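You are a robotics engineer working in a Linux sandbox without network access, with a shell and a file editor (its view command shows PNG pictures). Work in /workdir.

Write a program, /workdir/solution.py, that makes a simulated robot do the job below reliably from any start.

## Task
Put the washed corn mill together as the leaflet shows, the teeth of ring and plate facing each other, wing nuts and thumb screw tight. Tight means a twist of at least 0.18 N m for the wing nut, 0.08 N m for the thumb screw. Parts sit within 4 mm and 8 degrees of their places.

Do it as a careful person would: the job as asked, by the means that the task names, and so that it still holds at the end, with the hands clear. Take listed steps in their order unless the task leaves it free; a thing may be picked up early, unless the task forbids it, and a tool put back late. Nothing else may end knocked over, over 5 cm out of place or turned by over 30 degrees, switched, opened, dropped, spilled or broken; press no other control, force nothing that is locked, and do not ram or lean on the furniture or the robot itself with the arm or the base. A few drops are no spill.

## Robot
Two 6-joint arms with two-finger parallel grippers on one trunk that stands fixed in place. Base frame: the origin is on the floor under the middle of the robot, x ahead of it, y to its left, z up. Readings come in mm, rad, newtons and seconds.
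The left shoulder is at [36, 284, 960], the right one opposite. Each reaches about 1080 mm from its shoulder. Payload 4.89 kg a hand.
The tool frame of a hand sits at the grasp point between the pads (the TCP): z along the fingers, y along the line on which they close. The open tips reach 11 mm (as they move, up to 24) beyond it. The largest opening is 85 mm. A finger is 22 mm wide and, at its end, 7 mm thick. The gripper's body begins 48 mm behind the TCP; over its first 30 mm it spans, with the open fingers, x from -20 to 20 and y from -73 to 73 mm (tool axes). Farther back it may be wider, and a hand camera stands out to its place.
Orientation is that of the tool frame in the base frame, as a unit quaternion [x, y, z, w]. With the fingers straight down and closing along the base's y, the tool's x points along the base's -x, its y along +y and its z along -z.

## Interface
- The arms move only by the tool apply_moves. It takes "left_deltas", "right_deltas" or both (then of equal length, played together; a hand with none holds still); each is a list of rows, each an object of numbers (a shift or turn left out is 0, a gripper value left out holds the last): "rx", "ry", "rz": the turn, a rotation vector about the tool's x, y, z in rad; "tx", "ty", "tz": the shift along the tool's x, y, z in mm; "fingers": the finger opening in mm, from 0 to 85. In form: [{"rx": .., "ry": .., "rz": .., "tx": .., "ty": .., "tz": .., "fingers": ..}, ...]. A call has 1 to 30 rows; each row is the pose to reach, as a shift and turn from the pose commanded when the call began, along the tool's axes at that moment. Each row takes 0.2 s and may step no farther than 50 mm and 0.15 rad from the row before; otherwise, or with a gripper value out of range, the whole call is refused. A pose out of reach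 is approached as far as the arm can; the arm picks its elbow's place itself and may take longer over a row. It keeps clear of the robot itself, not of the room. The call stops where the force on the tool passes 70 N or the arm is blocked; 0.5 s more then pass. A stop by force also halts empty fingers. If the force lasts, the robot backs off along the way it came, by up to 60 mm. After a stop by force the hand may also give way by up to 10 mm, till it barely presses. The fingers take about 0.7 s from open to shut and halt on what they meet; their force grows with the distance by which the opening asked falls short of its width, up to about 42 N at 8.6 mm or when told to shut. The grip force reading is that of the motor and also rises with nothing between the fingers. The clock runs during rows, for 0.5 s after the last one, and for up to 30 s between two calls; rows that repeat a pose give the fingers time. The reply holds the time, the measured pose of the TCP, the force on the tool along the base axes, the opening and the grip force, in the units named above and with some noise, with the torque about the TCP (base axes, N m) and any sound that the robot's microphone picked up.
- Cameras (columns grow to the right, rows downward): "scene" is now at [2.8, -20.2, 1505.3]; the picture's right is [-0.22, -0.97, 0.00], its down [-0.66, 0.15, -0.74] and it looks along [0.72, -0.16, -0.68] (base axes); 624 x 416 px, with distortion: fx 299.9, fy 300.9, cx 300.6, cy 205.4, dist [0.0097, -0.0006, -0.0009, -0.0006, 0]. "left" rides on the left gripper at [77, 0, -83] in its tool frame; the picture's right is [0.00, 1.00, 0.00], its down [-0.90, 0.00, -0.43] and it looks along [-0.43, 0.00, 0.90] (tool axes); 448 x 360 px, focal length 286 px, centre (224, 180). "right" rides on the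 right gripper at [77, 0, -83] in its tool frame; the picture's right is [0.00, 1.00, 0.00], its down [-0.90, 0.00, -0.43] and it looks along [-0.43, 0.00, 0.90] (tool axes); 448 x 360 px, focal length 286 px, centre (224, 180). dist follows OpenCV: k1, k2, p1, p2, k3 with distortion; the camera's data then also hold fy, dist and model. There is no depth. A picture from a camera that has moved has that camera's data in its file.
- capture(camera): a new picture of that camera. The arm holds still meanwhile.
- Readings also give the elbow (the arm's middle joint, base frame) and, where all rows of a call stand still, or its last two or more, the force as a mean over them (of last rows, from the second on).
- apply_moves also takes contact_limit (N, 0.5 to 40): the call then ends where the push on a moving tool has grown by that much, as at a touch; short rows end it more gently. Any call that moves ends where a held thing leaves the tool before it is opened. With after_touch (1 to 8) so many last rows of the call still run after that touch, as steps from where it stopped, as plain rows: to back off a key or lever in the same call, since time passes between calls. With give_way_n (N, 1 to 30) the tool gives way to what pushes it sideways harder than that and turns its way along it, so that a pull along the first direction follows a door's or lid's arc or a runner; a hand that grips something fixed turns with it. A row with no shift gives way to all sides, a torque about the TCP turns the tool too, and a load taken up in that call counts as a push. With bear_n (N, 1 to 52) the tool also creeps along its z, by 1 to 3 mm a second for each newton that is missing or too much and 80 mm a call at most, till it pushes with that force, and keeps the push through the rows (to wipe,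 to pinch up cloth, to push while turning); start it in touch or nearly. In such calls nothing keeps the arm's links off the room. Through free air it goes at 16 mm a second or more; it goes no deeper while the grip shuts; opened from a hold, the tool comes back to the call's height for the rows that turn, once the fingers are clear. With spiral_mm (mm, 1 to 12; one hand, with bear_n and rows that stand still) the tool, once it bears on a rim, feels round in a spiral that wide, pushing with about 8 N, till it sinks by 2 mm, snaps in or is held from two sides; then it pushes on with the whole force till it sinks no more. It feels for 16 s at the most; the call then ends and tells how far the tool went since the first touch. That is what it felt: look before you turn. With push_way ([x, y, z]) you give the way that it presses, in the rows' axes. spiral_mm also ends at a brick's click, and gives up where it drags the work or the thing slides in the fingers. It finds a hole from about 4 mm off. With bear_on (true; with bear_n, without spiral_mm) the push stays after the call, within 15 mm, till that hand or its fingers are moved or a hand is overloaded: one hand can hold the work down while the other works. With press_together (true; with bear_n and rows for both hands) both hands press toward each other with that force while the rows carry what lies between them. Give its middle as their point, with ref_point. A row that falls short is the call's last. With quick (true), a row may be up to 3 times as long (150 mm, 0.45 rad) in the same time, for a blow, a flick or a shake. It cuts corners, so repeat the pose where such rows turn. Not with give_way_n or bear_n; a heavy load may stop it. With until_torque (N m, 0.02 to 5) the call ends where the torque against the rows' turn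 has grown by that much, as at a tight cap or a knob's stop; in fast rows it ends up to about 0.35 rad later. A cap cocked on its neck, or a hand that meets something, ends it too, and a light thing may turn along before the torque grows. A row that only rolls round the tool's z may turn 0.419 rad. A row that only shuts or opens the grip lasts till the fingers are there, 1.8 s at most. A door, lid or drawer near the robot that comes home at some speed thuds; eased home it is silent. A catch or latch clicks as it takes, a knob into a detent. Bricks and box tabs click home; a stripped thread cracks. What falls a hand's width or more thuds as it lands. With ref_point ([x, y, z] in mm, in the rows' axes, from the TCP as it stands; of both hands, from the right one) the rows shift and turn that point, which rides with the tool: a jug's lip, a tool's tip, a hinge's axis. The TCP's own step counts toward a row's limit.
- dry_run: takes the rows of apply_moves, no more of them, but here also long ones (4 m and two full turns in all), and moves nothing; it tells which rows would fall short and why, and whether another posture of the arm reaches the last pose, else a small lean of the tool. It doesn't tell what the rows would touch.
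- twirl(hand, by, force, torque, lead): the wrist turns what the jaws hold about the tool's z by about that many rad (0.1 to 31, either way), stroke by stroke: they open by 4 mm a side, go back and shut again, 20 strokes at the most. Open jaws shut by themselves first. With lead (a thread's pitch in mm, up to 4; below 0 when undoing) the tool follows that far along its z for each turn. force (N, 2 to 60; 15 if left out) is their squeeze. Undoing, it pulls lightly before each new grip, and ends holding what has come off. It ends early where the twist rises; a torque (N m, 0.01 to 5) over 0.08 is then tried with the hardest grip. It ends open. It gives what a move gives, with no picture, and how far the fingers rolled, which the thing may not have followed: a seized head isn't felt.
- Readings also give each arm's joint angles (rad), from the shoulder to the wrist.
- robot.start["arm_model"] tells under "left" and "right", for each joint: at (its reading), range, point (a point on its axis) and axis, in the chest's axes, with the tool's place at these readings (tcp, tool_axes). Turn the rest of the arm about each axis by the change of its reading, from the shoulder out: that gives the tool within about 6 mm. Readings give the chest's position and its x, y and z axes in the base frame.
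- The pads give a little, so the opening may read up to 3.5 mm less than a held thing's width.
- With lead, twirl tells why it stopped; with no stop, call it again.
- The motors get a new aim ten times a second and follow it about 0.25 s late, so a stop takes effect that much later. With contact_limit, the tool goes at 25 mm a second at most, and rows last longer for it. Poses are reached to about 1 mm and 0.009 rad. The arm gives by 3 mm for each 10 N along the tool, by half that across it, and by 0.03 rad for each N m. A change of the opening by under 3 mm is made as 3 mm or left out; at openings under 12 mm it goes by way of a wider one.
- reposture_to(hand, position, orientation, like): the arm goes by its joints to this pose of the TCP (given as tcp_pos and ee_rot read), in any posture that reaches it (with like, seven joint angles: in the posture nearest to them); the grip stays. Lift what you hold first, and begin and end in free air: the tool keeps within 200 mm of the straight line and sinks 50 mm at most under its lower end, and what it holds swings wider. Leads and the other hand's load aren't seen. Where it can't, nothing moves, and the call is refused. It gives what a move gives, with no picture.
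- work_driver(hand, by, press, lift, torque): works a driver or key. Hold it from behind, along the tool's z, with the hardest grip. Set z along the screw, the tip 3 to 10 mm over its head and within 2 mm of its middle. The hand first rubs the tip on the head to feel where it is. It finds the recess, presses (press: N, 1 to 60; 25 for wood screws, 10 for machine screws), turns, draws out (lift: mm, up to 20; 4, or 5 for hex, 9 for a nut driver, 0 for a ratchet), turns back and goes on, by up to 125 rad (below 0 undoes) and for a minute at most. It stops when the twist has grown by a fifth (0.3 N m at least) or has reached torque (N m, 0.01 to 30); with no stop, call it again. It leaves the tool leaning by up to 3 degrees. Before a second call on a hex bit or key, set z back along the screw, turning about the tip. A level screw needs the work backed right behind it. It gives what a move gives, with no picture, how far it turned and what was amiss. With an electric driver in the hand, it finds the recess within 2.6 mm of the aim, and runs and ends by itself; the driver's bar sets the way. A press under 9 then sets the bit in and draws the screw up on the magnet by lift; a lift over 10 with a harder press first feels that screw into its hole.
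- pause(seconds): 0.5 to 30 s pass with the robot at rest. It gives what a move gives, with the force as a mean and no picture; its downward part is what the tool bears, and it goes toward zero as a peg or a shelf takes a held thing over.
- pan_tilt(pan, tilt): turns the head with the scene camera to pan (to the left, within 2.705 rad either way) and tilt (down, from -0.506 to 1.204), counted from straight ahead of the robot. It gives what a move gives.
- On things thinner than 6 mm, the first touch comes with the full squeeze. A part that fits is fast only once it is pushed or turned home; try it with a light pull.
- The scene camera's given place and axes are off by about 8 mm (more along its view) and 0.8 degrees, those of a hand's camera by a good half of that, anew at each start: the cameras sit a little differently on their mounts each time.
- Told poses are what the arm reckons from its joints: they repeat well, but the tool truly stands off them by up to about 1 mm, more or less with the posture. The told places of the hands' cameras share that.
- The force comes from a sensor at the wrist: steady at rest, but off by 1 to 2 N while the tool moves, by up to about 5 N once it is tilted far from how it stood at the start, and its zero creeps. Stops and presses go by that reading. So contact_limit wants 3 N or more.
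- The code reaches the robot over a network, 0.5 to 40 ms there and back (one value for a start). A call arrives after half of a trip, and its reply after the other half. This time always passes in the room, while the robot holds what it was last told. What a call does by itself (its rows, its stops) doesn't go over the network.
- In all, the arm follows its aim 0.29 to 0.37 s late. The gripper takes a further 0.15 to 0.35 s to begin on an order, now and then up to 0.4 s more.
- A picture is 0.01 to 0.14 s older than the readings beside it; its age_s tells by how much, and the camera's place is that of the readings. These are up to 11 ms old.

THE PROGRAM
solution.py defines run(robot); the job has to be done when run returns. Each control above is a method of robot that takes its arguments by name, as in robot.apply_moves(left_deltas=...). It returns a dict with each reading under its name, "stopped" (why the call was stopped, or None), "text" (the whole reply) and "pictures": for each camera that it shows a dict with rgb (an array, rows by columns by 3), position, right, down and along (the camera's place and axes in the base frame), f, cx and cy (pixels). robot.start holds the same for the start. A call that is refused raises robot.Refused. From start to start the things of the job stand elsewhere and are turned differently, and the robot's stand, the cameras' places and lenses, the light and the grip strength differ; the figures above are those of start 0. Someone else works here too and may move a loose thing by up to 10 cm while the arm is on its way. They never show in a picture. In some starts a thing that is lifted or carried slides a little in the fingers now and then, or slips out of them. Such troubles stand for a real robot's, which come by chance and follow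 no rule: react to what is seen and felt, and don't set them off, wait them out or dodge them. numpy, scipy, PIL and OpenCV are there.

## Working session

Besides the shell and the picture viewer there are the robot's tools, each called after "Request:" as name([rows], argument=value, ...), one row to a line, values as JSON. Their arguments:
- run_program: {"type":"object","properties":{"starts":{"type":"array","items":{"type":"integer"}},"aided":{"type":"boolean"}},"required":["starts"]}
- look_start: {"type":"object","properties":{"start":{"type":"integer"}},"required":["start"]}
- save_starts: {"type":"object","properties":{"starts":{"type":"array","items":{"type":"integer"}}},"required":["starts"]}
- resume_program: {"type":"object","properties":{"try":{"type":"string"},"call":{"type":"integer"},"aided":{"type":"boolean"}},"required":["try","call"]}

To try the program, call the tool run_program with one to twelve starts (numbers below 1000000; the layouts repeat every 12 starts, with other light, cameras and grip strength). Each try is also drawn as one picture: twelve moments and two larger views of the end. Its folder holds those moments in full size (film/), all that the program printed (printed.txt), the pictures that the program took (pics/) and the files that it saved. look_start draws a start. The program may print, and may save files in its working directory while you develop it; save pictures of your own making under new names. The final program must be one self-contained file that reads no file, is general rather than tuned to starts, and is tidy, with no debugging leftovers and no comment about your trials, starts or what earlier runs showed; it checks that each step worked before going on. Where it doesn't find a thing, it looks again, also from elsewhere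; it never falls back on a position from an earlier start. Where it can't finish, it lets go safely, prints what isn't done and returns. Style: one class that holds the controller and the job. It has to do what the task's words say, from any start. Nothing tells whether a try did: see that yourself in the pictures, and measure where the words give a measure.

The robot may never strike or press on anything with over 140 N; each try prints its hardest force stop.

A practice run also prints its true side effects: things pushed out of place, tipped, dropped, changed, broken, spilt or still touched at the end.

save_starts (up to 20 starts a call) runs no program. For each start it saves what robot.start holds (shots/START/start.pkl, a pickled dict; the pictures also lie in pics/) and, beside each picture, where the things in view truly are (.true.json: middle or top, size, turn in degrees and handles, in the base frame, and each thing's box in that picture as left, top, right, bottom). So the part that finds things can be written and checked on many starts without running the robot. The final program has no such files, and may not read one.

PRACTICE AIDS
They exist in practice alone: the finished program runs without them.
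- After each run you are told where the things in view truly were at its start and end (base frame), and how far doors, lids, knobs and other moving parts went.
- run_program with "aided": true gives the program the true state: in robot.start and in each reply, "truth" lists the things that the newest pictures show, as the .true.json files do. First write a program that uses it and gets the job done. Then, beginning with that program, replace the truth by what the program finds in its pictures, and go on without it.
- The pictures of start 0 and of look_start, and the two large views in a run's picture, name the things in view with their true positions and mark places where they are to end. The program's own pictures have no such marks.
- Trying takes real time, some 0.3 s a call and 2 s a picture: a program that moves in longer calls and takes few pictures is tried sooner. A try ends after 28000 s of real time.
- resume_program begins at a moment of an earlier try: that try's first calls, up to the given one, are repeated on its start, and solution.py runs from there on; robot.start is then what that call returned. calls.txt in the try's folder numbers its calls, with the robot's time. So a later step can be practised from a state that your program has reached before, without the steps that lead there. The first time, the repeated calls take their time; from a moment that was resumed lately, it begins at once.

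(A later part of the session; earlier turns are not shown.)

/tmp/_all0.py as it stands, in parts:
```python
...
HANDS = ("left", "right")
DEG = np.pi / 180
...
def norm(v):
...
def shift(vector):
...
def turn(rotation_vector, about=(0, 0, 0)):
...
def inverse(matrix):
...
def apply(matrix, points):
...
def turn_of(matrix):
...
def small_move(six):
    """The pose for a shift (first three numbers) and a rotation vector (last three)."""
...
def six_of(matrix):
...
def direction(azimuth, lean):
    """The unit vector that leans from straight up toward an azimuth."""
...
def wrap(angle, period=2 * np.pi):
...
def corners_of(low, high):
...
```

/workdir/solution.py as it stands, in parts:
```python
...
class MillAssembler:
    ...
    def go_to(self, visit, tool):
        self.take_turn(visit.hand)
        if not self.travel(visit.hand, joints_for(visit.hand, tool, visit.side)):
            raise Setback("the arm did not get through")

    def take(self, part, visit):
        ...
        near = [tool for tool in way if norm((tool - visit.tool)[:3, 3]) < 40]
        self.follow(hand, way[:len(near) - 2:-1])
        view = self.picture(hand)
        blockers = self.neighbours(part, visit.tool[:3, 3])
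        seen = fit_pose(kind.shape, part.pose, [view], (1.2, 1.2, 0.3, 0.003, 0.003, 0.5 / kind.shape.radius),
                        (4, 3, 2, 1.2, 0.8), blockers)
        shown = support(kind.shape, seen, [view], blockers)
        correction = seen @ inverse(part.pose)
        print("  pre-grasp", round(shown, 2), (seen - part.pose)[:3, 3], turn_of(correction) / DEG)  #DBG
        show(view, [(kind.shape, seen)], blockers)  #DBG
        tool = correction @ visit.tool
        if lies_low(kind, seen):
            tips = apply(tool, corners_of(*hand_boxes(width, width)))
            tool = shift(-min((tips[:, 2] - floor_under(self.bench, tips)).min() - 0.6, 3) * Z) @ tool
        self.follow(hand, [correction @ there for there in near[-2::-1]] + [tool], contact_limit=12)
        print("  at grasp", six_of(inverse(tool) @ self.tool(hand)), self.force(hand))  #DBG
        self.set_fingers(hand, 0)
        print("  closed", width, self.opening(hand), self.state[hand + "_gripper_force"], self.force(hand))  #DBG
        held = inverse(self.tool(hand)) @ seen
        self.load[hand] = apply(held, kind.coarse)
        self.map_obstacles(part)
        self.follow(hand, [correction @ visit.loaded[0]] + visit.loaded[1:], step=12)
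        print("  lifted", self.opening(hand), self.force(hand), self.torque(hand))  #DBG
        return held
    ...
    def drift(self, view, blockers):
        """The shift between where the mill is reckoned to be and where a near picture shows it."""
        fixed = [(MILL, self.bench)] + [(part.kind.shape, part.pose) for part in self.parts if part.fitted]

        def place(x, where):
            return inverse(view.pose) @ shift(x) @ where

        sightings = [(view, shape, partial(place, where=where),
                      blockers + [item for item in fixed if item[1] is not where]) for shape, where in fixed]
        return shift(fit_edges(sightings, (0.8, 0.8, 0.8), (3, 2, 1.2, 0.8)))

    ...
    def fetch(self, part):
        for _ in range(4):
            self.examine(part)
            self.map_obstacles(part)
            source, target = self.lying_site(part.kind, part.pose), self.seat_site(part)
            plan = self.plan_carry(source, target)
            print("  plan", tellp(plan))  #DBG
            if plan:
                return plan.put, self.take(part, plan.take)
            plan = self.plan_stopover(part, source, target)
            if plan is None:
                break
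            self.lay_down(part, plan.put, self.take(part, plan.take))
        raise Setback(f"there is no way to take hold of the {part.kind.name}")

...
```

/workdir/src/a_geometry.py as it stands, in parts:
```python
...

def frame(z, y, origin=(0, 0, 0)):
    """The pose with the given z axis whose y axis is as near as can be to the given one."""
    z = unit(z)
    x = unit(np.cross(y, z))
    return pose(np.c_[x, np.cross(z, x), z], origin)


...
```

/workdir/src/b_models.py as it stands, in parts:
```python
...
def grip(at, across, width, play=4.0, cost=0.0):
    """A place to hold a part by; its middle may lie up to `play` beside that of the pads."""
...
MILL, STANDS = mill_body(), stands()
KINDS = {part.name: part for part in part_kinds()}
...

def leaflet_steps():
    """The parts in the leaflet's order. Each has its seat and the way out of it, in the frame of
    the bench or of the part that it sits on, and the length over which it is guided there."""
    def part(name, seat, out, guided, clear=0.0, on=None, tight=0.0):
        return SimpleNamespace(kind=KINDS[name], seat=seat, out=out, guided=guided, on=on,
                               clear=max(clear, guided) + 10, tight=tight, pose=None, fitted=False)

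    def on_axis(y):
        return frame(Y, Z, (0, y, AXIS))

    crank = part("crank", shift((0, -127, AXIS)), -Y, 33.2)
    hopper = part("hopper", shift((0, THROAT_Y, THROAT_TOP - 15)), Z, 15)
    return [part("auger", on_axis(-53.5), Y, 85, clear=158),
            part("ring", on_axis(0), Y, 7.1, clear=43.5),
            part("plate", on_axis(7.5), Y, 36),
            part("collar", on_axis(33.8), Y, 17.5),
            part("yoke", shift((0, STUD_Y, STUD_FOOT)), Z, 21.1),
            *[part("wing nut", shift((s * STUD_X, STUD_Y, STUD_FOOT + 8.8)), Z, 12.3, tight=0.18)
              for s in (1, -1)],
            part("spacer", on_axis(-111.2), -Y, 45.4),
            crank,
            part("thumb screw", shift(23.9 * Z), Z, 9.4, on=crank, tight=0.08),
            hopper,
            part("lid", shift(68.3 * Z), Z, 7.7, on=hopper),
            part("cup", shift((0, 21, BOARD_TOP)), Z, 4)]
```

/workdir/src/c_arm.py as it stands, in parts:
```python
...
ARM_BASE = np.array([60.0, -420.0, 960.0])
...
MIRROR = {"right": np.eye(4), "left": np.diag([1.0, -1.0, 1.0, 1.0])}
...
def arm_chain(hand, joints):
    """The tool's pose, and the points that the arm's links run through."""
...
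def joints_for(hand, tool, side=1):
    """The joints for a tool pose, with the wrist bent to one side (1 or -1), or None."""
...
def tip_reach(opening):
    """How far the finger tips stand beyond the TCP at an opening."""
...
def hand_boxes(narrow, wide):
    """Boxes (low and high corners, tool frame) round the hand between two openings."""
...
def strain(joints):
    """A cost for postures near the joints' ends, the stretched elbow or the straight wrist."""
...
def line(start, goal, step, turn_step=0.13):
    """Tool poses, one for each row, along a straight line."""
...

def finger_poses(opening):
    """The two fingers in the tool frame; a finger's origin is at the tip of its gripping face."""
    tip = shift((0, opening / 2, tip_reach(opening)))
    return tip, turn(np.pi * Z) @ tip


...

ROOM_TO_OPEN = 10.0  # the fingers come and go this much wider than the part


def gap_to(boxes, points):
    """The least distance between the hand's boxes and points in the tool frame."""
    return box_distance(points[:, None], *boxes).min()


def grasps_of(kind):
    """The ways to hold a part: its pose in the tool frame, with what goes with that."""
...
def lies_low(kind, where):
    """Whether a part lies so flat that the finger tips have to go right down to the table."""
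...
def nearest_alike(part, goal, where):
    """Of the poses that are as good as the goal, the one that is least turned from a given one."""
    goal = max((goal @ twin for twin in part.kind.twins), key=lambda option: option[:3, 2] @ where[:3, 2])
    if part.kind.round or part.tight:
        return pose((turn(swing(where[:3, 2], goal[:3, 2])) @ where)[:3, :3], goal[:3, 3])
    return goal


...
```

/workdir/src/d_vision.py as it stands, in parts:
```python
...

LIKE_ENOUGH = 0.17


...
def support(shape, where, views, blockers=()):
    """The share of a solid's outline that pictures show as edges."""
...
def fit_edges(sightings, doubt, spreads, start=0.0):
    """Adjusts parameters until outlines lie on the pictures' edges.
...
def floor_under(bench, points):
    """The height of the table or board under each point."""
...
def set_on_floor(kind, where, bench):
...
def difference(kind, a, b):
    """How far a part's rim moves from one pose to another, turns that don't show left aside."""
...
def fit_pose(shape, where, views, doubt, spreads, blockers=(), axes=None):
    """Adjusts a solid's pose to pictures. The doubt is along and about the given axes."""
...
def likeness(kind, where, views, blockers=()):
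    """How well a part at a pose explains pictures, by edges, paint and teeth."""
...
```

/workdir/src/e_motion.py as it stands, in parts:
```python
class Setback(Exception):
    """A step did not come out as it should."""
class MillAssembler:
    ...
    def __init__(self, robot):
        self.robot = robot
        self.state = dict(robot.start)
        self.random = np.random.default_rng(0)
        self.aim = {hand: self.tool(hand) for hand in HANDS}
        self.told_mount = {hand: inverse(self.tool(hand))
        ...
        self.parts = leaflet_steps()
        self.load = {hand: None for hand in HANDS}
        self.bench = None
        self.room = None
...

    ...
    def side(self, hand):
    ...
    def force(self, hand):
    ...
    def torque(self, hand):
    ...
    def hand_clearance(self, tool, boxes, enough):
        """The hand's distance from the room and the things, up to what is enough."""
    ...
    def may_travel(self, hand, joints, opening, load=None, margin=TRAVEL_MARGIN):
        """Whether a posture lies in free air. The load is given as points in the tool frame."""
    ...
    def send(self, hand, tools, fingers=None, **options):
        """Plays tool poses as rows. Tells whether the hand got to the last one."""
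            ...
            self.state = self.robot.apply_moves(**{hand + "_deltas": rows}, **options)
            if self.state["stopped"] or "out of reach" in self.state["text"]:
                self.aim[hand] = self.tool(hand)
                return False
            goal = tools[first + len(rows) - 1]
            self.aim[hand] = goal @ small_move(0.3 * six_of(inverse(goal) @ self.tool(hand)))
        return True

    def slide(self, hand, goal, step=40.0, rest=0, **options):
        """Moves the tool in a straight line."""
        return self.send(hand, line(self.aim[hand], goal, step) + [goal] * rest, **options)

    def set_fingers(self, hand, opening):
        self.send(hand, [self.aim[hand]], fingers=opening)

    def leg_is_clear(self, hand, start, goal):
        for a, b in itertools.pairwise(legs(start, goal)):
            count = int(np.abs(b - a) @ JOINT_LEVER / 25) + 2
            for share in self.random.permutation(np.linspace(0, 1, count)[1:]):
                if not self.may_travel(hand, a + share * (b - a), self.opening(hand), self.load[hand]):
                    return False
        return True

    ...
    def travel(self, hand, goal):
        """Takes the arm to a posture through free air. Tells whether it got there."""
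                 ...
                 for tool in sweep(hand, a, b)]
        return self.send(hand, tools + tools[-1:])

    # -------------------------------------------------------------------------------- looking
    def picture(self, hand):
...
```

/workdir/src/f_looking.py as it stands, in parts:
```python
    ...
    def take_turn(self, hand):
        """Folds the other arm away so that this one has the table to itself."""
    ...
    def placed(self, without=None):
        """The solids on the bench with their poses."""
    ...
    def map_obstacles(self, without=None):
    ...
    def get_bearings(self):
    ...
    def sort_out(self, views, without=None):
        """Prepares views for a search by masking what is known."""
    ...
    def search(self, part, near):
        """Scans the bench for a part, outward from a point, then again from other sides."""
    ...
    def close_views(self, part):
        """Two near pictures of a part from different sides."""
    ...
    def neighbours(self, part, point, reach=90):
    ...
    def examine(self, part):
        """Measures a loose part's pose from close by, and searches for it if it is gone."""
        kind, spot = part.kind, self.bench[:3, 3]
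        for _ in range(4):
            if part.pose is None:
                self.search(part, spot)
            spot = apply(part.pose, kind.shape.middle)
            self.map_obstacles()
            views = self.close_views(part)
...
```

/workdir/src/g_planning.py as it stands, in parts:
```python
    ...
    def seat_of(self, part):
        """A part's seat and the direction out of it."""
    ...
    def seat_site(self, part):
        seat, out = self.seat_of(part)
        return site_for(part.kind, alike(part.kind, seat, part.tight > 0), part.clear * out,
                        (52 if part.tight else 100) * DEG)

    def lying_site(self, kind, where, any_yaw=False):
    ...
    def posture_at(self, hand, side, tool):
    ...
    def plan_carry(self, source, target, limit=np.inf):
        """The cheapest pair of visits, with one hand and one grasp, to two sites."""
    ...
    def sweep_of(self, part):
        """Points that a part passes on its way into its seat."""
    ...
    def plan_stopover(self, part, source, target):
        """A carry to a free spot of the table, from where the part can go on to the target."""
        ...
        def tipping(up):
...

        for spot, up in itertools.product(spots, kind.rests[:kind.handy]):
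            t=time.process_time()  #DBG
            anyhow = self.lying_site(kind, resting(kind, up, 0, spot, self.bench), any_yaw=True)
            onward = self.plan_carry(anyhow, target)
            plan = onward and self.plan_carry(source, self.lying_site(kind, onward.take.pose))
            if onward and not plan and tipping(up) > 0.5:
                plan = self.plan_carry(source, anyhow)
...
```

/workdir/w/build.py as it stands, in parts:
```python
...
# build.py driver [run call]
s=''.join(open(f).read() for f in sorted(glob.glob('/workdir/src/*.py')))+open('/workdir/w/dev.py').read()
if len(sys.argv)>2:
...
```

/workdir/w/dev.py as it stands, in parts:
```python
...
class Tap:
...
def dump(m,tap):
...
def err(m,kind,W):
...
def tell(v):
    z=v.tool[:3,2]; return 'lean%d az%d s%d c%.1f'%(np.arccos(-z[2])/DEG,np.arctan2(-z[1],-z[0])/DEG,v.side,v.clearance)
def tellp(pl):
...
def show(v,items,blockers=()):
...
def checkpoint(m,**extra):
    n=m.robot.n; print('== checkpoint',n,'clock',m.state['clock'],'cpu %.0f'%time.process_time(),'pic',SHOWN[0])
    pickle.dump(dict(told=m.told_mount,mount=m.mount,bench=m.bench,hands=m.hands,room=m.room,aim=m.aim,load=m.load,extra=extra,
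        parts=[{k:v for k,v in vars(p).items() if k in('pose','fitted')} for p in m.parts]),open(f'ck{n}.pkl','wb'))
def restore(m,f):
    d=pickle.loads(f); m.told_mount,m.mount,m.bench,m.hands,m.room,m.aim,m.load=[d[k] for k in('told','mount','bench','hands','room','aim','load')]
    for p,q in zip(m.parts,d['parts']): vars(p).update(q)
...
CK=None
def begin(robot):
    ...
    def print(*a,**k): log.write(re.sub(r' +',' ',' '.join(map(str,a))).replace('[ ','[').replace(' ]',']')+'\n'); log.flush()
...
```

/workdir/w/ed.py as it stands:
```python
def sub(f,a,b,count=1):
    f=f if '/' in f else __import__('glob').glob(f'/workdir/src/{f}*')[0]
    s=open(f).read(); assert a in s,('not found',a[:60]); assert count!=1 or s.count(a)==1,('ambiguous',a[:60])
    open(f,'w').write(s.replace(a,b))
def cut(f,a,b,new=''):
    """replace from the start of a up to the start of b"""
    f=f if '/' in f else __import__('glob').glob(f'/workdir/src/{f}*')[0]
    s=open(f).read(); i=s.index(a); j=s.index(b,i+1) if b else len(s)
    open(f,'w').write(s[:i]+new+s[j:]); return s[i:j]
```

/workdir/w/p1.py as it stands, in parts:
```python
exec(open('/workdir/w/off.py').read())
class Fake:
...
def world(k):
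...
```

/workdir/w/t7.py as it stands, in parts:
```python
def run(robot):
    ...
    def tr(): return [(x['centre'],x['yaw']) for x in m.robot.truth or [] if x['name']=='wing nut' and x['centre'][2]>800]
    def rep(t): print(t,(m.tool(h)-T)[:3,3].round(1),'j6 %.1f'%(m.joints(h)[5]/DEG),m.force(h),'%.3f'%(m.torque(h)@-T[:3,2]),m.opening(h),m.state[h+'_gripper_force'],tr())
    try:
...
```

```bash
cd /workdir && cp -r src /tmp/src_bak1 && cat > /tmp/e1.py <<'EOF'
import sys; sys.path.insert(0,'/workdir/w')
from ed import *
# ---- motion
sub('e_','''        self.load = {hand: None for hand in HANDS}
''','''        self.hold = None
''')
cut('e_','            if self.state["stopped"] or "out of reach"','    def slide(','''            if self.state["stopped"] or "out of reach" in self.state["text"]:
                self.aim[hand] = self.aim_after_stop(hand, tools[first:first + 30])
                return False
            self.aim[hand] = tools[first + len(rows) - 1]
        return True

    def aim_after_stop(self, hand, tools):
        """After a touch the commanded pose lies on the rows' line, else it is the measured one."""
        tool = self.tool(hand)
        if "on the row's line" not in self.state["text"]:
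            return tool
        return min(polyline([self.aim[hand]] + tools, 0.2), key=lambda there: apart(there, tool))

    def follow(self, hand, waypoints, step=20.0, **options):
        """Moves the tool in straight lines."""
        return self.send(hand, polyline([self.aim[hand]] + waypoints, step), **options)

''')
cut('e_','    def slide(','    def set_fingers(')
sub('e_','''    def leg_is_clear(self, hand, start, goal):
''','''    def load(self, hand):
        """Points of the part that a hand holds, in its tool frame."""
        if self.hold is None or self.hold.hand != hand:
            return None
        return apply(self.hold.held, self.hold.part.kind.coarse)

    def leg_is_clear(self, hand, start, goal):
        opening, load = self.opening(hand), self.load(hand)
''')
sub('e_','self.opening(hand), self.load[hand]):','opening, load):')
sub('e_','''        return self.send(hand, tools + tools[-1:])
''','''        if not self.send(hand, tools + tools[-1:]):
            return False
        self.aim[hand] = tools[-1] @ small_move(0.5 * six_of(inverse(tools[-1]) @ self.tool(hand)))
        return True
''')
sub('c_','''def finger_poses(opening):''','''def polyline(waypoints, step):
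    return [tool for start, goal in itertools.pairwise(waypoints) for tool in line(start, goal, step)]


def finger_poses(opening):''')
sub('a_','''def frame(z, y''','''def apart(a, b):
    return norm(a[:3, 3] - b[:3, 3])


def frame(z, y''')
sub('b_','''    def part(name, seat, out, guided, clear=0.0, on=None, tight=0.0):
        return SimpleNamespace(kind=KINDS[name], seat=seat, out=out, guided=guided, on=on,
                               clear=max(clear, guided) + 10, tight=tight, pose=None, fitted=False)
''','''    def part(name, seat, out, guided, clear=0.0, on=None, thread=None):
        return SimpleNamespace(kind=KINDS[name], seat=seat, out=out, guided=guided, on=on,
                               clear=max(clear, guided) + 10, thread=thread,
                               pose=None, last_seen=None, fitted=False, tight=thread is None)
''')
sub('b_','tight=0.18)','thread=NUT_THREAD)')
sub('b_','tight=0.08)','thread=SCREW_THREAD)')
sub('b_','''

def leaflet_steps():''','''

# A threaded part is started this deep. It is run down by fingers that stand `fork` apart, with
# their tips `low` over its base, and tightened to its twist (N m) with the tips `high` over it.
NUT_THREAD = SimpleNamespace(started=5.0, pitch=1.0, fork=18.0, low=9.0, high=14.0, twist=0.18)
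SCREW_THREAD = SimpleNamespace(started=4.5, pitch=1.0, fork=16.0, low=8.0, high=8.0, twist=0.08)


def leaflet_steps():''')
sub('c_','part.kind.round or part.tight','part.kind.round or part.thread')
sub('g_','part.tight > 0','part.thread is not None')
sub('g_','52 if part.tight','52 if part.thread')
sub('/workdir/w/dev.py','load=m.load,','hold=m.hold and dict(vars(m.hold),part=[p is m.hold.part for p in m.parts].index(True)),')
sub('/workdir/w/dev.py',"in('pose','fitted')","in('pose','fitted','tight','last_seen')")
sub('/workdir/w/dev.py',"m.aim,m.load=[d[k] for k in('told','mount','bench','hands','room','aim','load')]","m.aim=[d[k] for k in('told','mount','bench','hands','room','aim')]\n    if d.get('hold'): m.hold=SimpleNamespace(**dict(d['hold'],part=m.parts[d['hold']['part']]))")
EOF
python /tmp/e1.py && cat > src/h_handling.py <<'EOF'

    # ------------------------------------------------------------------------------- handling

    def check_hold(self):
        """Notices a part that has slipped out of the fingers."""
        hold = self.hold
        if hold is None:
            return
        if self.state["stopped"]:
            self.state = self.robot.pause(seconds=0.5)
        if self.opening(hold.hand) < 0.5 * hold.opening:
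            hold.part.pose, hold.part.last_seen = None, self.tool(hold.hand)[:3, 3]
            self.hold = None
            raise Setback(f"the {hold.part.kind.name} slipped out of the fingers")

    def carry(self, hand, waypoints, step=20.0, **options):
        arrived = self.follow(hand, waypoints, step, **options)
        self.check_hold()
        if not arrived:
            raise Setback("the hand was held up")

    def go_to(self, hand, side, tool):
        self.take_turn(hand)
        arrived = self.travel(hand, joints_for(hand, tool, side))
        self.check_hold()
        if not arrived:
            raise Setback("the arm did not get through")

    def take(self, part, visit):
        """Picks a part up, after a last look from just above it."""
        hand, kind, width = visit.hand, part.kind, visit.grasp.grip.width
        self.map_obstacles()
        self.set_fingers(hand, width + ROOM_TO_OPEN)
        self.go_to(hand, visit.side, visit.empty[-1])
        way = polyline([visit.tool] + visit.empty, 15)
        near = [tool for tool in way if apart(tool, visit.tool) < 40]
        self.carry(hand, way[len(near) - 1:][::-1])
        view = self.picture(hand)
        blockers = self.neighbours(part, visit.tool[:3, 3])
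        doubt = (1.2, 1.2, 0.3, 0.003, 0.003, 0.5 / kind.shape.radius)
        seen = fit_pose(kind.shape, part.pose, [view], doubt, (4, 3, 2, 1.2, 0.8), blockers)
        shown = support(kind.shape, seen, [view], blockers)
        correction = seen @ inverse(part.pose)
        self.sort_out([view], part)  #DBG
        print("  pre-grasp", round(shown, 2), round(likeness(kind, seen, [view], blockers), 2), (seen - part.pose)[:3, 3], turn_of(correction) / DEG, err(self, kind, seen))  #DBG
        show(view, [(kind.shape, seen)], blockers)  #DBG
        if shown < SHOWN_ENOUGH or difference(kind, seen, part.pose) > 6:
            raise Setback(f"the {kind.name} is no longer where it was")
        tool = correction @ visit.tool
        if lies_low(kind, seen):
            tips = apply(tool, corners_of(*hand_boxes(width, width)))
            tool = shift(-min((tips[:, 2] - floor_under(self.bench, tips)).min() - 0.6, 3) * Z) @ tool
        if not self.follow(hand, [correction @ there for there in near[-2::-1]] + [tool], 5, contact_limit=8):
            if apart(self.tool(hand), tool) > 2.5:
                raise Setback(f"the fingers did not get round the {kind.name}")
            self.follow(hand, [self.aim[hand] @ shift(-Z)])
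        print("  at grasp", six_of(inverse(tool) @ self.tool(hand)), self.force(hand))  #DBG
        self.set_fingers(hand, 0)
        print("  closed", width, self.opening(hand), self.state[hand + "_gripper_force"], self.force(hand))  #DBG
        if not max(width - 4.5, 1.0) < self.opening(hand) < width + 3.5:
            self.set_fingers(hand, width + ROOM_TO_OPEN)
            raise Setback(f"the fingers did not close well on the {kind.name}")
        self.hold = SimpleNamespace(part=part, hand=hand, held=inverse(self.tool(hand)) @ seen,
                                    opening=self.opening(hand))
        part.fitted = False
        self.map_obstacles(part)
        self.carry(hand, [correction @ visit.loaded[0]] + visit.loaded[1:], step=12)
        print("  lifted", self.opening(hand), self.force(hand), self.torque(hand))  #DBG

    def look_in_hand(self):
        """Measures how the held part sits between the fingers. Gives the picture."""
        hold, shape = self.hold, self.hold.part.kind.shape
        view, found = self.picture(hold.hand), []
        for slid in SLIDES:
            where = fit_pose(shape, view.tool @ slid @ hold.held, [view], (1.5, 1.0, 1.5, 0.02, 0.05, 0.03),
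                             (6, 4, 3, 2, 1.2, 0.8), axes=view.tool[:3, :3])
            found.append((support(shape, where, [view]) - 0.04 * bool(found), where))
        shown, where = max(found, key=lambda item: item[0])
        held = inverse(view.tool) @ where
        print("  in hand", round(found[0][0], 2), round(shown, 2), (held - hold.held)[:3, 3], turn_of(held @ inverse(hold.held)) / DEG, err(self, hold.part.kind, where))  #DBG
        show(view, [(shape, where)])  #DBG
        if shown > SHOWN_ENOUGH:
            hold.held = held
        return view

    def drift(self, view, blockers):
        """The shift between where the mill is reckoned to be and where a near picture shows it."""
        fixed = [(MILL, self.bench)] + [(part.kind.shape, part.pose) for part in self.parts if part.fitted]

        def place(x, where):
            return inverse(view.pose) @ shift(x) @ where

        sightings = [(view, shape, partial(place, where=where),
                      blockers + [item for item in fixed if item[1] is not where]) for shape, where in fixed]
        return shift(fit_edges(sightings, (0.8, 0.8, 0.8), (3, 2, 1.2, 0.8)))

    def line_up(self):
        """Looks at the held part before its seat. Gives the tool pose that puts it there."""
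        view, hold = self.look_in_hand(), self.hold
        where = view.tool @ hold.held
        drift = self.drift(view, [(hold.part.kind.shape, where)])
        tool = nearest_alike(hold.part, drift @ self.seat_of(hold.part)[0], where) @ inverse(hold.held)
        clearance = self.hand_clearance(tool, hand_boxes(hold.opening, hold.opening + ROOM_TO_OPEN), 0)
        print("  drift", drift[:3, 3], "clearance", round(clearance, 1))  #DBG
        if clearance < -2.5 or self.posture_at(hold.hand, self.side(hold.hand), tool) is None:
            raise Setback(f"the {hold.part.kind.name} has slid too far in the fingers")
        return tool

    def push_home(self, tool):
        """Pushes the held part into its seat, feeling round for the way where it is held up.
        Tells whether it went in."""
        hold, hand, part = self.hold, self.hold.hand, self.hold.part
        seat, out = self.seat_of(part)
        lead = seat[:3, 3] + ((apply(seat, part.kind.shape.corners) - seat[:3, 3]) @ out).min() * out
        home = part.guided - part.thread.started if part.thread else 0.0
        across = frame(out, tool[:3, 1] + 0.1 * tool[:3, 0])[:3, :2]
        gap = part.guided + 1
        for number, offset in enumerate(PECKS):
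            goal = shift(across @ offset) @ tool
            self.follow(hand, [shift((gap + 3) * out) @ goal], contact_limit=12)
            skew = (self.tool(hand) - goal)[:3, :3] @ apply(inverse(tool), lead)
            goal = shift((skew @ out) * out - skew) @ goal
            deepest = home if part.thread else -3
            self.follow(hand, [shift(depth * out) @ goal for depth in (gap + 2, deepest)],
                        step=1.0 if part.thread else 2.5, contact_limit=6 + number // 3)
            gap = (self.tool(hand) - goal)[:3, 3] @ out
            print("  pushed", offset, "gap", round(gap, 1), "skew", skew, (self.tool(hand) - goal)[:3, 3] - gap * out, self.force(hand))  #DBG
            self.check_hold()
            if gap < home + 1.5:
                return True
            self.follow(hand, [shift(3 * out) @ self.aim[hand]])
            if number % 8 == 0:
                tool = self.line_up()
        self.follow(hand, [shift((part.clear - gap - 3) * out) @ self.aim[hand]], step=8)
        return False

    def put(self, visit):
        """Carries the held part to its seat, pushes it home and lets go of it."""
        hand, part = visit.hand, self.hold.part
        out = self.seat_of(part)[1]
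        self.go_to(hand, visit.side, visit.loaded[-1])
        self.carry(hand, visit.loaded[-2::-1])
        tool = self.line_up()
        if part.clear > part.guided + 15:
            self.carry(hand, [shift(gap * out) @ tool for gap in (part.clear, part.guided + 8)], contact_limit=8)
            tool = self.line_up()
        if not self.push_home(tool):
            raise Setback(f"the {part.kind.name} does not go in")
        self.let_go(visit)

    def let_go(self, visit):
        hold, self.hold = self.hold, None
        hold.part.pose = self.tool(hold.hand) @ hold.held
        self.set_fingers(hold.hand, hold.opening + ROOM_TO_OPEN)
        self.map_obstacles()
        offset = self.aim[hold.hand] @ inverse(visit.tool)
        self.carry(hold.hand, [offset @ visit.empty[0], visit.empty[1]], step=12)

    def lay_down(self, visit):
        """Carries the held part to a place on the table and sets it down."""
        hand, kind = visit.hand, self.hold.part.kind
        self.go_to(hand, visit.side, visit.loaded[-1])
        self.carry(hand, visit.loaded[-2::-1])
        self.look_in_hand()
        tool = set_on_floor(kind, visit.tool @ self.hold.held, self.bench) @ inverse(self.hold.held)
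        if self.follow(hand, [shift(4 * Z) @ tool], step=5, contact_limit=5):
            self.follow(hand, [shift(-3 * Z) @ tool], step=1, contact_limit=4)
        print("  laid", (self.tool(hand) - tool)[:3, 3], self.force(hand))  #DBG
        self.let_go(visit)

    def inspect(self, part):
        """Measures a part near its seat. Gives how far it is short of it."""
        shape, (seat, out) = part.kind.shape, self.seat_of(part)
        views, found = self.close_views(part), []
        blockers = self.neighbours(part, part.pose[:3, 3])
        for view in views:
            view.pose = inverse(self.drift(view, [(shape, part.pose)])) @ view.pose
        for along, angle in itertools.product((0, 4, -4), np.arange(6 if part.thread else 1) * 30 * DEG):
            where = fit_pose(shape, shift(along * out) @ part.pose @ turn(angle * Z), views,
                             [2] * 3 + [1.5 / shape.radius] * 3, (3, 2, 1.2, 0.8), blockers)
            found.append((support(shape, where, views, blockers) - 0.04 * bool(found), where))
        shown, where = max(found, key=lambda item: item[0])
        print("  inspect", round(found[0][0], 2), round(shown, 2), "mill", round(support(MILL, self.bench, views, self.placed()[1:]), 2), (where - seat)[:3, 3] @ self.bench[:3, :3], turn_of(where @ inverse(nearest_alike(part, seat, where))) / DEG, err(self, part.kind, where))  #DBG
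        for view in views:  #DBG
            show(view, [(shape, where)], blockers)  #DBG
        absent(self, part, views)  #DBG
        off = (where - seat)[:3, 3]
        tilt = norm(turn_of(where @ inverse(nearest_alike(part, seat, where))))
        if shown < SHOWN_ENOUGH:
            part.pose, part.last_seen, part.fitted = None, seat[:3, 3], False
            raise Setback(f"the {part.kind.name} is not in its place")
        part.pose = where
        part.fitted = (norm(off - (off @ out) * out) < 3.5 and tilt < 8 * DEG
                       and off @ out < (3 if part.tight else part.guided - 1))
        if not part.fitted:
            raise Setback(f"the {part.kind.name} does not sit right")

    def fetch(self, part):
        """Picks a part up in a grasp that can seat it, by way of the table if need be. Gives the
        visit to its seat."""
        for _ in range(4):
            self.examine(part)
            self.map_obstacles(part)
            source, target = self.lying_site(part.kind, part.pose), self.seat_site(part)
            plan = self.plan_carry(source, target)
            print("  plan", tellp(plan))  #DBG
            if plan:
                self.take(part, plan.take)
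                return plan.put
            plan = self.plan_stopover(part, source, target)
            if plan is None:
                break
            self.take(part, plan.take)
            self.lay_down(plan.put)
        raise Setback(f"there is no way to take hold of the {part.kind.name}")

    def move_aside(self, part):
        self.examine(part)
        self.map_obstacles(part)
        plan = self.plan_stopover(part, self.lying_site(part.kind, part.pose), None)
        print("  aside", tellp(plan))  #DBG
        if plan is not None:
            self.take(part, plan.take)
            self.lay_down(plan.put)

    def clear_way(self, part):
        """Moves loose parts from under the way into a seat."""
        way = cKDTree(self.sweep_of(part))
        for loose in self.parts:
            if loose is not part and not loose.fitted and loose.pose is not None:
                if way.query(apply(loose.pose, loose.kind.coarse))[0].min() < 45:
                    self.move_aside(loose)

    def fit(self, part):
        if not part.fitted:
            self.clear_way(part)
            self.put(self.fetch(part))
            self.inspect(part)
            checkpoint(self)  #DBG
        if not part.tight:
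            self.tighten(part)
            self.inspect(part)
            checkpoint(self)  #DBG
EOF
cat > src/i_threads.py <<'EOF'

    # -------------------------------------------------------------------------------- threads

    def plan_turning(self, part):
        """A hand and a tool pose, with the finger tips at the seat, from which the fingers can go
        round a nut or screw for a whole stroke."""
        thread, centre = part.thread, self.seat_of(part)[0][:3, 3]
        boxes = hand_boxes(thread.fork, ROUND_THE_WINGS)
        rolls, best = np.arange(0, 331, 15) * DEG, (np.inf, None, None)
        span = int(STROKE / rolls[1]) + 2
        for lean, hand, swerve in itertools.product(np.arange(0, 25, 3) * DEG, self.hands, (0, 0.6, -0.6, 1.2, -1.2)):
            homeward = apply(MIRROR[hand], ARM_BASE) - centre
            along = -direction(np.arctan2(homeward[1], homeward[0]) + swerve, lean)
            tools = [frame(along, y, centre + thread.low * Z - tip_reach(thread.fork) * along) for y in (X, Y)]
            starts = [tool @ turn((joints[5] - 2.88 * MIRROR_SIGN[hand]) * MIRROR_SIGN[hand] * Z) for tool in tools
                      for joints in [joints_for(hand, tool)] if joints is not None]
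            if not starts or lean / DEG > best[0] + 6:
                continue
            room = []
            for tool in (starts[0] @ turn(roll * Z) for roll in rolls):
                reached = all(self.posture_at(hand, 1, shift(rise * Z) @ tool) is not None for rise in (0, 15, OVER_THE_WINGS))
                room.append(self.hand_clearance(tool, boxes, 6.0) if reached else -np.inf)
            for first in range(len(rolls) - span + 1):
                least = min(room[first:first + span])
                cost = lean / DEG - least + 6 * strain(joints_for(hand, starts[0] @ turn(2.88 * Z)))
                if least > 0.5 and cost < best[0]:
                    best = cost, hand, starts[0] @ turn(rolls[first] * Z)
        print("  turning", best[0], best[1], best[2] is not None and np.arccos(-best[2][2, 2]) / DEG)  #DBG
        if best[1] is None:
            raise Setback(f"no hand can turn the {part.kind.name}")
        return best[1:]

    def twist(self, hand, centre):
        """The torque with which a part on an upright thread resists being tightened."""
        return (self.torque(hand) + np.cross(self.tool(hand)[:3, 3] - centre, self.force(hand)) / 1000)[2]

    def turn_firmly(self, part, hand):
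        """Grips the wings and turns them bit by bit until they resist well beyond what counts as
        tight. Gives the angle turned."""
        centre, angle = part.pose[:3, 3], 0.0
        at_rest = self.twist(hand, centre)
        self.set_fingers(hand, 0)
        while angle < 0.7 and self.twist(hand, centre) - at_rest < 1.9 * part.thread.twist:
            angle += 0.04
            self.send(hand, [self.aim[hand] @ turn(0.04 * Z)] * 3)
            print("   firm", round(angle, 2), round(self.twist(hand, centre) - at_rest, 3), self.torque(hand), self.force(hand), self.opening(hand))  #DBG
        reached = self.twist(hand, centre)
        self.set_fingers(hand, ROUND_THE_WINGS)
        part.tight = reached - self.twist(hand, centre) > 1.5 * part.thread.twist
        print("   released", reached - self.twist(hand, centre))  #DBG
        return angle

    def tighten(self, part):
        """Runs a nut or screw down, half a turn to the stroke, and turns it tight."""
        thread, seat = part.thread, self.seat_of(part)[0]
        self.map_obstacles(part)
        hand, start = self.plan_turning(part)
        start = shift((part.pose - seat)[:3, 3] * (0.5, 0.5, 0)) @ start
        wings = start[:3, :3].T @ part.pose[:3, 0]
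        angle, height = np.arctan2(wings[1], wings[0]), part.pose[2, 3] - seat[2, 3]

        def tool_at(roll, rise=0.0):
            return shift((height + rise) * Z) @ start @ turn(roll * Z)

        def roll_to(goal, rise=0.0, step=0.38, **options):
            now = wrap(turn_of(inverse(start) @ self.aim[hand])[2] - STROKE / 2) + STROKE / 2
            rolls = np.linspace(now, goal, int(abs(goal - now) / step) + 2)[1:]
            self.follow(hand, [tool_at(now, rise)], **options) if apart(self.aim[hand], tool_at(now, rise)) > 0.8 else None
            here = self.aim[hand]
            return self.send(hand, [here @ turn((roll - now) * Z) for roll in rolls], **options)

        angle %= np.pi
        self.map_obstacles()
        self.set_fingers(hand, ROUND_THE_WINGS)
        self.go_to(hand, 1, shift(OVER_THE_WINGS * Z) @ start @ turn(angle * Z))
        self.carry(hand, [tool_at(angle)], step=5, contact_limit=8)
        for _ in range(26):
            roll_to(angle)
            self.set_fingers(hand, thread.fork)
            free = roll_to(STROKE, step=0.36 if height > 1.5 else 0.15, until_torque=0.7 * thread.twist)
            rolled = wrap(turn_of(inverse(start) @ self.tool(hand))[2] - STROKE / 2) + STROKE / 2
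            print("   stroke", round(height, 1), round(rolled / DEG), self.force(hand), self.torque(hand), self.opening(hand))  #DBG
            turned = max(rolled - (STROKE - np.pi) - angle, 0.0)
            self.set_fingers(hand, ROUND_THE_WINGS)
            if not free:
                roll_to((angle + turned) % np.pi, thread.high - thread.low)
                turned += self.turn_firmly(part, hand)
            angle = (angle + turned + 0.02) % np.pi - 0.02
            height = 0.0 if part.tight else max(height - thread.pitch * turned / (2 * np.pi), 0.0)
            part.pose = frame(Z, tool_at(angle)[:3, 1], (*part.pose[:2, 3], seat[2, 3] + height))
            if part.tight:
                break
        self.carry(hand, [shift((OVER_THE_WINGS - 5) * Z) @ self.aim[hand]], step=12)
        if not part.tight:
            raise Setback(f"the {part.kind.name} does not get tight")
EOF
cat > /tmp/e2.py <<'EOF'
import sys; sys.path.insert(0,'/workdir/w')
from ed import *
sub('c_','''ROOM_TO_OPEN = 10.0  # the fingers come and go this much wider than the part
''','''ROOM_TO_OPEN = 10.0  # the fingers come and go this much wider than the part
ROUND_THE_WINGS, OVER_THE_WINGS = 42.0, 60.0  # the opening and the height to get clear of a nut
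STROKE = 212 * DEG  # half a turn, and the play of the wings between the fingers
MIRROR_SIGN = {"left": 1, "right": -1}
PECKS = sorted(1.4 * np.array(list(itertools.product(range(-3, 4), range(-2, 3)))),
               key=lambda offset: norm(offset / (1.5, 1)))[:23]
SLIDES = [pose()] + [shift((x, 0, z)) @ turn(tip * Y) for x, z, tip in
                     itertools.product((-6, 0, 6), (-5, 0, 5), (-0.25, 0, 0.25))]
''')
sub('d_','LIKE_ENOUGH = 0.17\n','LIKE_ENOUGH, SHOWN_ENOUGH = 0.17, 0.25\n')
sub('g_','''        for spot, up in itertools.product(spots, kind.rests[:kind.handy]):
            t=''','''        for spot, up in itertools.product(spots, kind.rests[:kind.handy]):
            t=''')
sub('g_','''            onward = self.plan_carry(anyhow, target)
            plan = onward and self.plan_carry(source, self.lying_site(kind, onward.take.pose))
            if onward and not plan and tipping(up) > 0.5:''','''            onward = target and self.plan_carry(anyhow, target)
            plan = onward and self.plan_carry(source, self.lying_site(kind, onward.take.pose))
            if target is None or onward and not plan and tipping(up) > 0.5:''')
sub('f_','''        kind, spot = part.kind, self.bench[:3, 3]
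        for _ in range(4):
            if part.pose is None:
                self.search(part, spot)
            spot = apply(part.pose, kind.shape.middle)
''','''        kind = part.kind
        for _ in range(4):
            if part.pose is None:
                self.search(part, self.bench[:3, 3] if part.last_seen is None else part.last_seen)
            spot = part.last_seen = apply(part.pose, kind.shape.middle)
''')
open('/workdir/w/dev.py','a').write('''
def absent(m,part,views):
    k=[p is part for p in m.parts].index(True)
    if k+1<len(m.parts) and not m.parts[k+1].fitted:
        p=m.parts[k+1]; sh=p.kind.shape; seat,out=m.seat_of(p); bl=m.neighbours(p,seat[:3,3])
        print('  absent',p.kind.name,np.array([support(sh,fit_pose(sh,shift(a*out)@seat,views,[2]*3+[1.5/sh.radius]*3,(3,2,1.2,.8),bl),views,bl) for a in(0,4,-4)]))
''')
EOF
python /tmp/e2.py; cat > w/t4.py <<'EOF'

def run(robot):
    m=begin(robot)
    try:
        if CK is None: m.get_bearings(); checkpoint(m)
        for i,p in enumerate(m.parts):
            if i not in SKIP: m.fit(p)
    except Exception: print(traceback.format_exc())
    dump(m,m.robot)
SKIP=()
EOF
cat > /tmp/q.py <<'EOF'
exec(open('/workdir/w/p1.py').read().split("if __name__")[0])
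for h in HANDS:
    T=arm_chain(h,np.array([0,0.2,1.5,1.7,1.57,0.]))[0]
    print(h,joints_for(h,T@turn(.3*Z)))
for k in (0,2,3,4):
    m=world(k)
    for i,p in enumerate(m.parts):
        p.pose=m.seat_of(p)[0]; p.fitted=True
        if p.thread:
            t=time.time(); m.map_obstacles(p)
            try: h,T=m.plan_turning(p); print(k,i,joints_for(h,T),m.may_travel(h,joints_for(h,shift(60*Z)@T),42),time.time()-t)
            except Setback as e: print(e)
EOF
OMP_NUM_THREADS=1 python /tmp/q.py
```

```text
left [ 0.    0.2   1.5   1.7   1.57 -0.3 ]
right [0.   0.2  1.5  1.7  1.57 0.3 ]
  turning 17.11424240964933 left 17.999999999999986
0 5 [0.22 1.17 0.43 1.82 1.35 1.57] True 0.7418887615203857
  turning -5.628758415157279 left 0.0
0 6 [0.32 1.02 0.64 1.66 1.57 2.88] True 0.23070502281188965
  turning -6.0 right 0.0
0 9 [ 0.15  1.01  0.57  1.57  1.57 -2.88] True 0.16017436981201172
  turning 1.81171239693645 right 5.9999999999999645
2 5 [ 0.11  1.11  0.47  1.66  1.5  -2.88] True 0.19849395751953125
  turning -5.709082764986896 right 0.0
2 6 [ 0.15  0.83  0.98  1.82  1.57 -2.88] True 0.16843461990356445
  turning -6.0 right 8.537736462515939e-07
2 9 [-0.09  0.86  0.84  1.7   1.57 -2.88] True 0.1893918514251709
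  turning inf None False
no hand can turn the wing nut
  turning -5.626653494216218 right 0.0
3 6 [ 0.27  0.95  0.77  1.72  1.57 -2.88] True 0.17982888221740723
  turning -6.0 right 1.4787793334710982e-06
3 9 [ 0.04  0.91  0.75  1.66  1.57 -2.88] True 0.1909334659576416
  turning -5.643153333709186 left 0.0
4 5 [-0.56  0.48  1.59  2.07  1.57  2.88] True 0.16273880004882812
  turning -5.641581827258861 left 0.0
4 6 [-0.51  0.28  1.88  2.16  1.57  2.88] True 0.1737043857574463
  turning -6.0 left 0.0
4 9 [-0.27  0.57  1.34  1.91  1.57  2.88] True 0.15417885780334473
```

```bash
cd /workdir && cat > /tmp/q.py <<'EOF'
exec(open('/workdir/w/p1.py').read().split("if __name__")[0])
for k,dy in ((0,0),(3,0),(0,200)):
    m=world(k); m.bench=shift(dy*-Y)@m.bench if dy else m.bench
    for i,p in enumerate(m.parts[:6]): p.pose=m.seat_of(p)[0]; p.fitted=True
    m.map_obstacles(p); centre=p.pose[:3,3]; print(k,centre)
    for hand in HANDS:
      for lean in (9,12,15,18,21):
        o=[]
        for sw in (-.9,-.6,-.3,0,.3,.6,.9):
            hw=apply(MIRROR[hand],ARM_BASE)-centre; al=-direction(np.arctan2(hw[1],hw[0])+sw,lean*DEG)
            T=frame(al,Y,centre+9*Z-tip_reach(18)*al)
            J=[joints_for(hand,shift(r*Z)@T) for r in(0,15)]
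            if any(j is None for j in J): o.append('   reach   '); continue
            if any(m.posture_at(hand,1,shift(r*Z)@T) is None for r in (0,15)): o.append('   stair   '); continue
            c=[m.hand_clearance(T@turn(a*Z),hand_boxes(18,42),6) for a in np.arange(0,360,15)*DEG]
            o.append('e%.2f c%4.1f'%(J[1][2],min(c)))
        print(hand[0],lean,' | '.join(o))
EOF
OMP_NUM_THREADS=1 python /tmp/q.py
```

```text
0 [933.02  27.38 873.9 ]
l 9    reach    |    reach    |    reach    |    reach    |    reach    |    reach    |    reach   
l 12    reach    |    reach    |    reach    | e0.18 c 1.6 |    reach    |    reach    |    reach   
l 15    reach    | e0.21 c 2.8 | e0.37 c 1.3 | e0.41 c 0.3 | e0.37 c-0.1 | e0.21 c-1.1 |    reach   
l 18    reach    | e0.40 c 1.5 | e0.52 c 0.2 | e0.55 c-0.9 | e0.52 c-0.9 | e0.40 c-2.9 |    reach   
l 21 e0.25 c 2.6 | e0.52 c 0.2 | e0.63 c-1.0 | e0.66 c-1.2 | e0.63 c-1.3 | e0.51 c-3.8 | e0.25 c-7.2
r 9    reach    |    reach    |    reach    |    reach    |    reach    |    reach    |    reach   
r 12    reach    |    reach    |    reach    |    reach    |    reach    |    reach    |    reach   
r 15    reach    |    reach    |    reach    |    reach    |    reach    |    reach    |    reach   
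r 18    reach    |    reach    | e0.19 c-2.9 | e0.27 c-5.0 | e0.19 c-6.2 |    reach    |    reach   
r 21    reach    | e0.18 c-1.3 | e0.40 c-3.7 | e0.45 c-7.1 | e0.40 c-7.6 | e0.19 c-3.9 |    reach   
3 [932.06 -71.   874.72]
l 9    reach    |    reach    |    reach    |    reach    |    reach    |    reach    |    reach   
l 12    reach    |    reach    |    reach    |    reach    |    reach    |    reach    |    reach   
l 15    reach    |    reach    |    reach    |    reach    |    reach    |    reach    |    reach   
l 18    reach    |    reach    |    reach    |    reach    |    reach    |    reach    |    reach   
l 21    reach    |    reach    |    reach    |    reach    |    reach    |    reach    |    reach   
r 9    reach    |    reach    | e0.21 c 2.4 | e0.25 c 2.3 | e0.21 c 1.0 |    reach    |    reach   
r 12    reach    | e0.32 c 1.3 | e0.42 c 1.1 | e0.45 c-0.2 | e0.42 c-1.5 | e0.32 c-1.9 |    reach   
r 15 e0.27 c 0.6 | e0.47 c-0.1 | e0.56 c-0.3 | e0.59 c-2.2 | e0.56 c-3.8 | e0.47 c-3.6 | e0.26 c-2.5
r 18 e0.40 c-0.4 | e0.57 c-1.0 | e0.66 c-2.0 | e0.69 c-4.4 | e0.67 c-6.1 | e0.58 c-6.0 | e0.39 c-4.6
r 21 e0.49 c-1.1 | e0.66 c-1.3 | e0.75 c-2.5 | e0.78 c-6.2 | e0.76 c-8.1 | e0.67 c-4.4 | e0.49 c-6.8
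0 [ 933.02 -172.62  873.9 ]
l 9    reach    |    reach    |    reach    |    reach    |    reach    |    reach    |    reach   
l 12    reach    |    reach    |    reach    |    reach    |    reach    |    reach    |    reach   
l 15    reach    |    reach    |    reach    |    reach    |    reach    |    reach    |    reach   
l 18    reach    |    reach    |    reach    |    reach    |    reach    |    reach    |    reach   
l 21    reach    |    reach    |    reach    |    reach    |    reach    |    reach    |    reach   
r 9 e0.46 c 3.1 | e0.55 c 2.6 | e0.60 c 2.4 | e0.61 c 2.6 | e0.60 c 1.3 | e0.55 c 0.7 | e0.45 c 1.2
r 12 e0.55 c 2.0 | e0.65 c 1.3 | e0.70 c 1.1 | e0.72 c 0.3 | e0.70 c-1.2 | e0.64 c-2.0 | e0.54 c-1.0
r 15 e0.62 c 1.0 | e0.73 c 0.2 | e0.79 c-0.3 | e0.81 c-1.7 | e0.79 c-3.3 | e0.73 c-3.9 | e0.62 c-3.0
r 18 e0.69 c-0.1 | e0.80 c-0.9 | e0.87 c-1.0 | e0.90 c-3.7 | e0.87 c-5.7 | e0.81 c-6.2 | e0.68 c-5.2
r 21 e0.74 c-1.2 | e0.87 c-1.3 | e0.94 c-1.6 | e0.97 c-5.0 | e0.95 c-7.9 | e0.87 c-7.3 | e0.74 c-3.3
```

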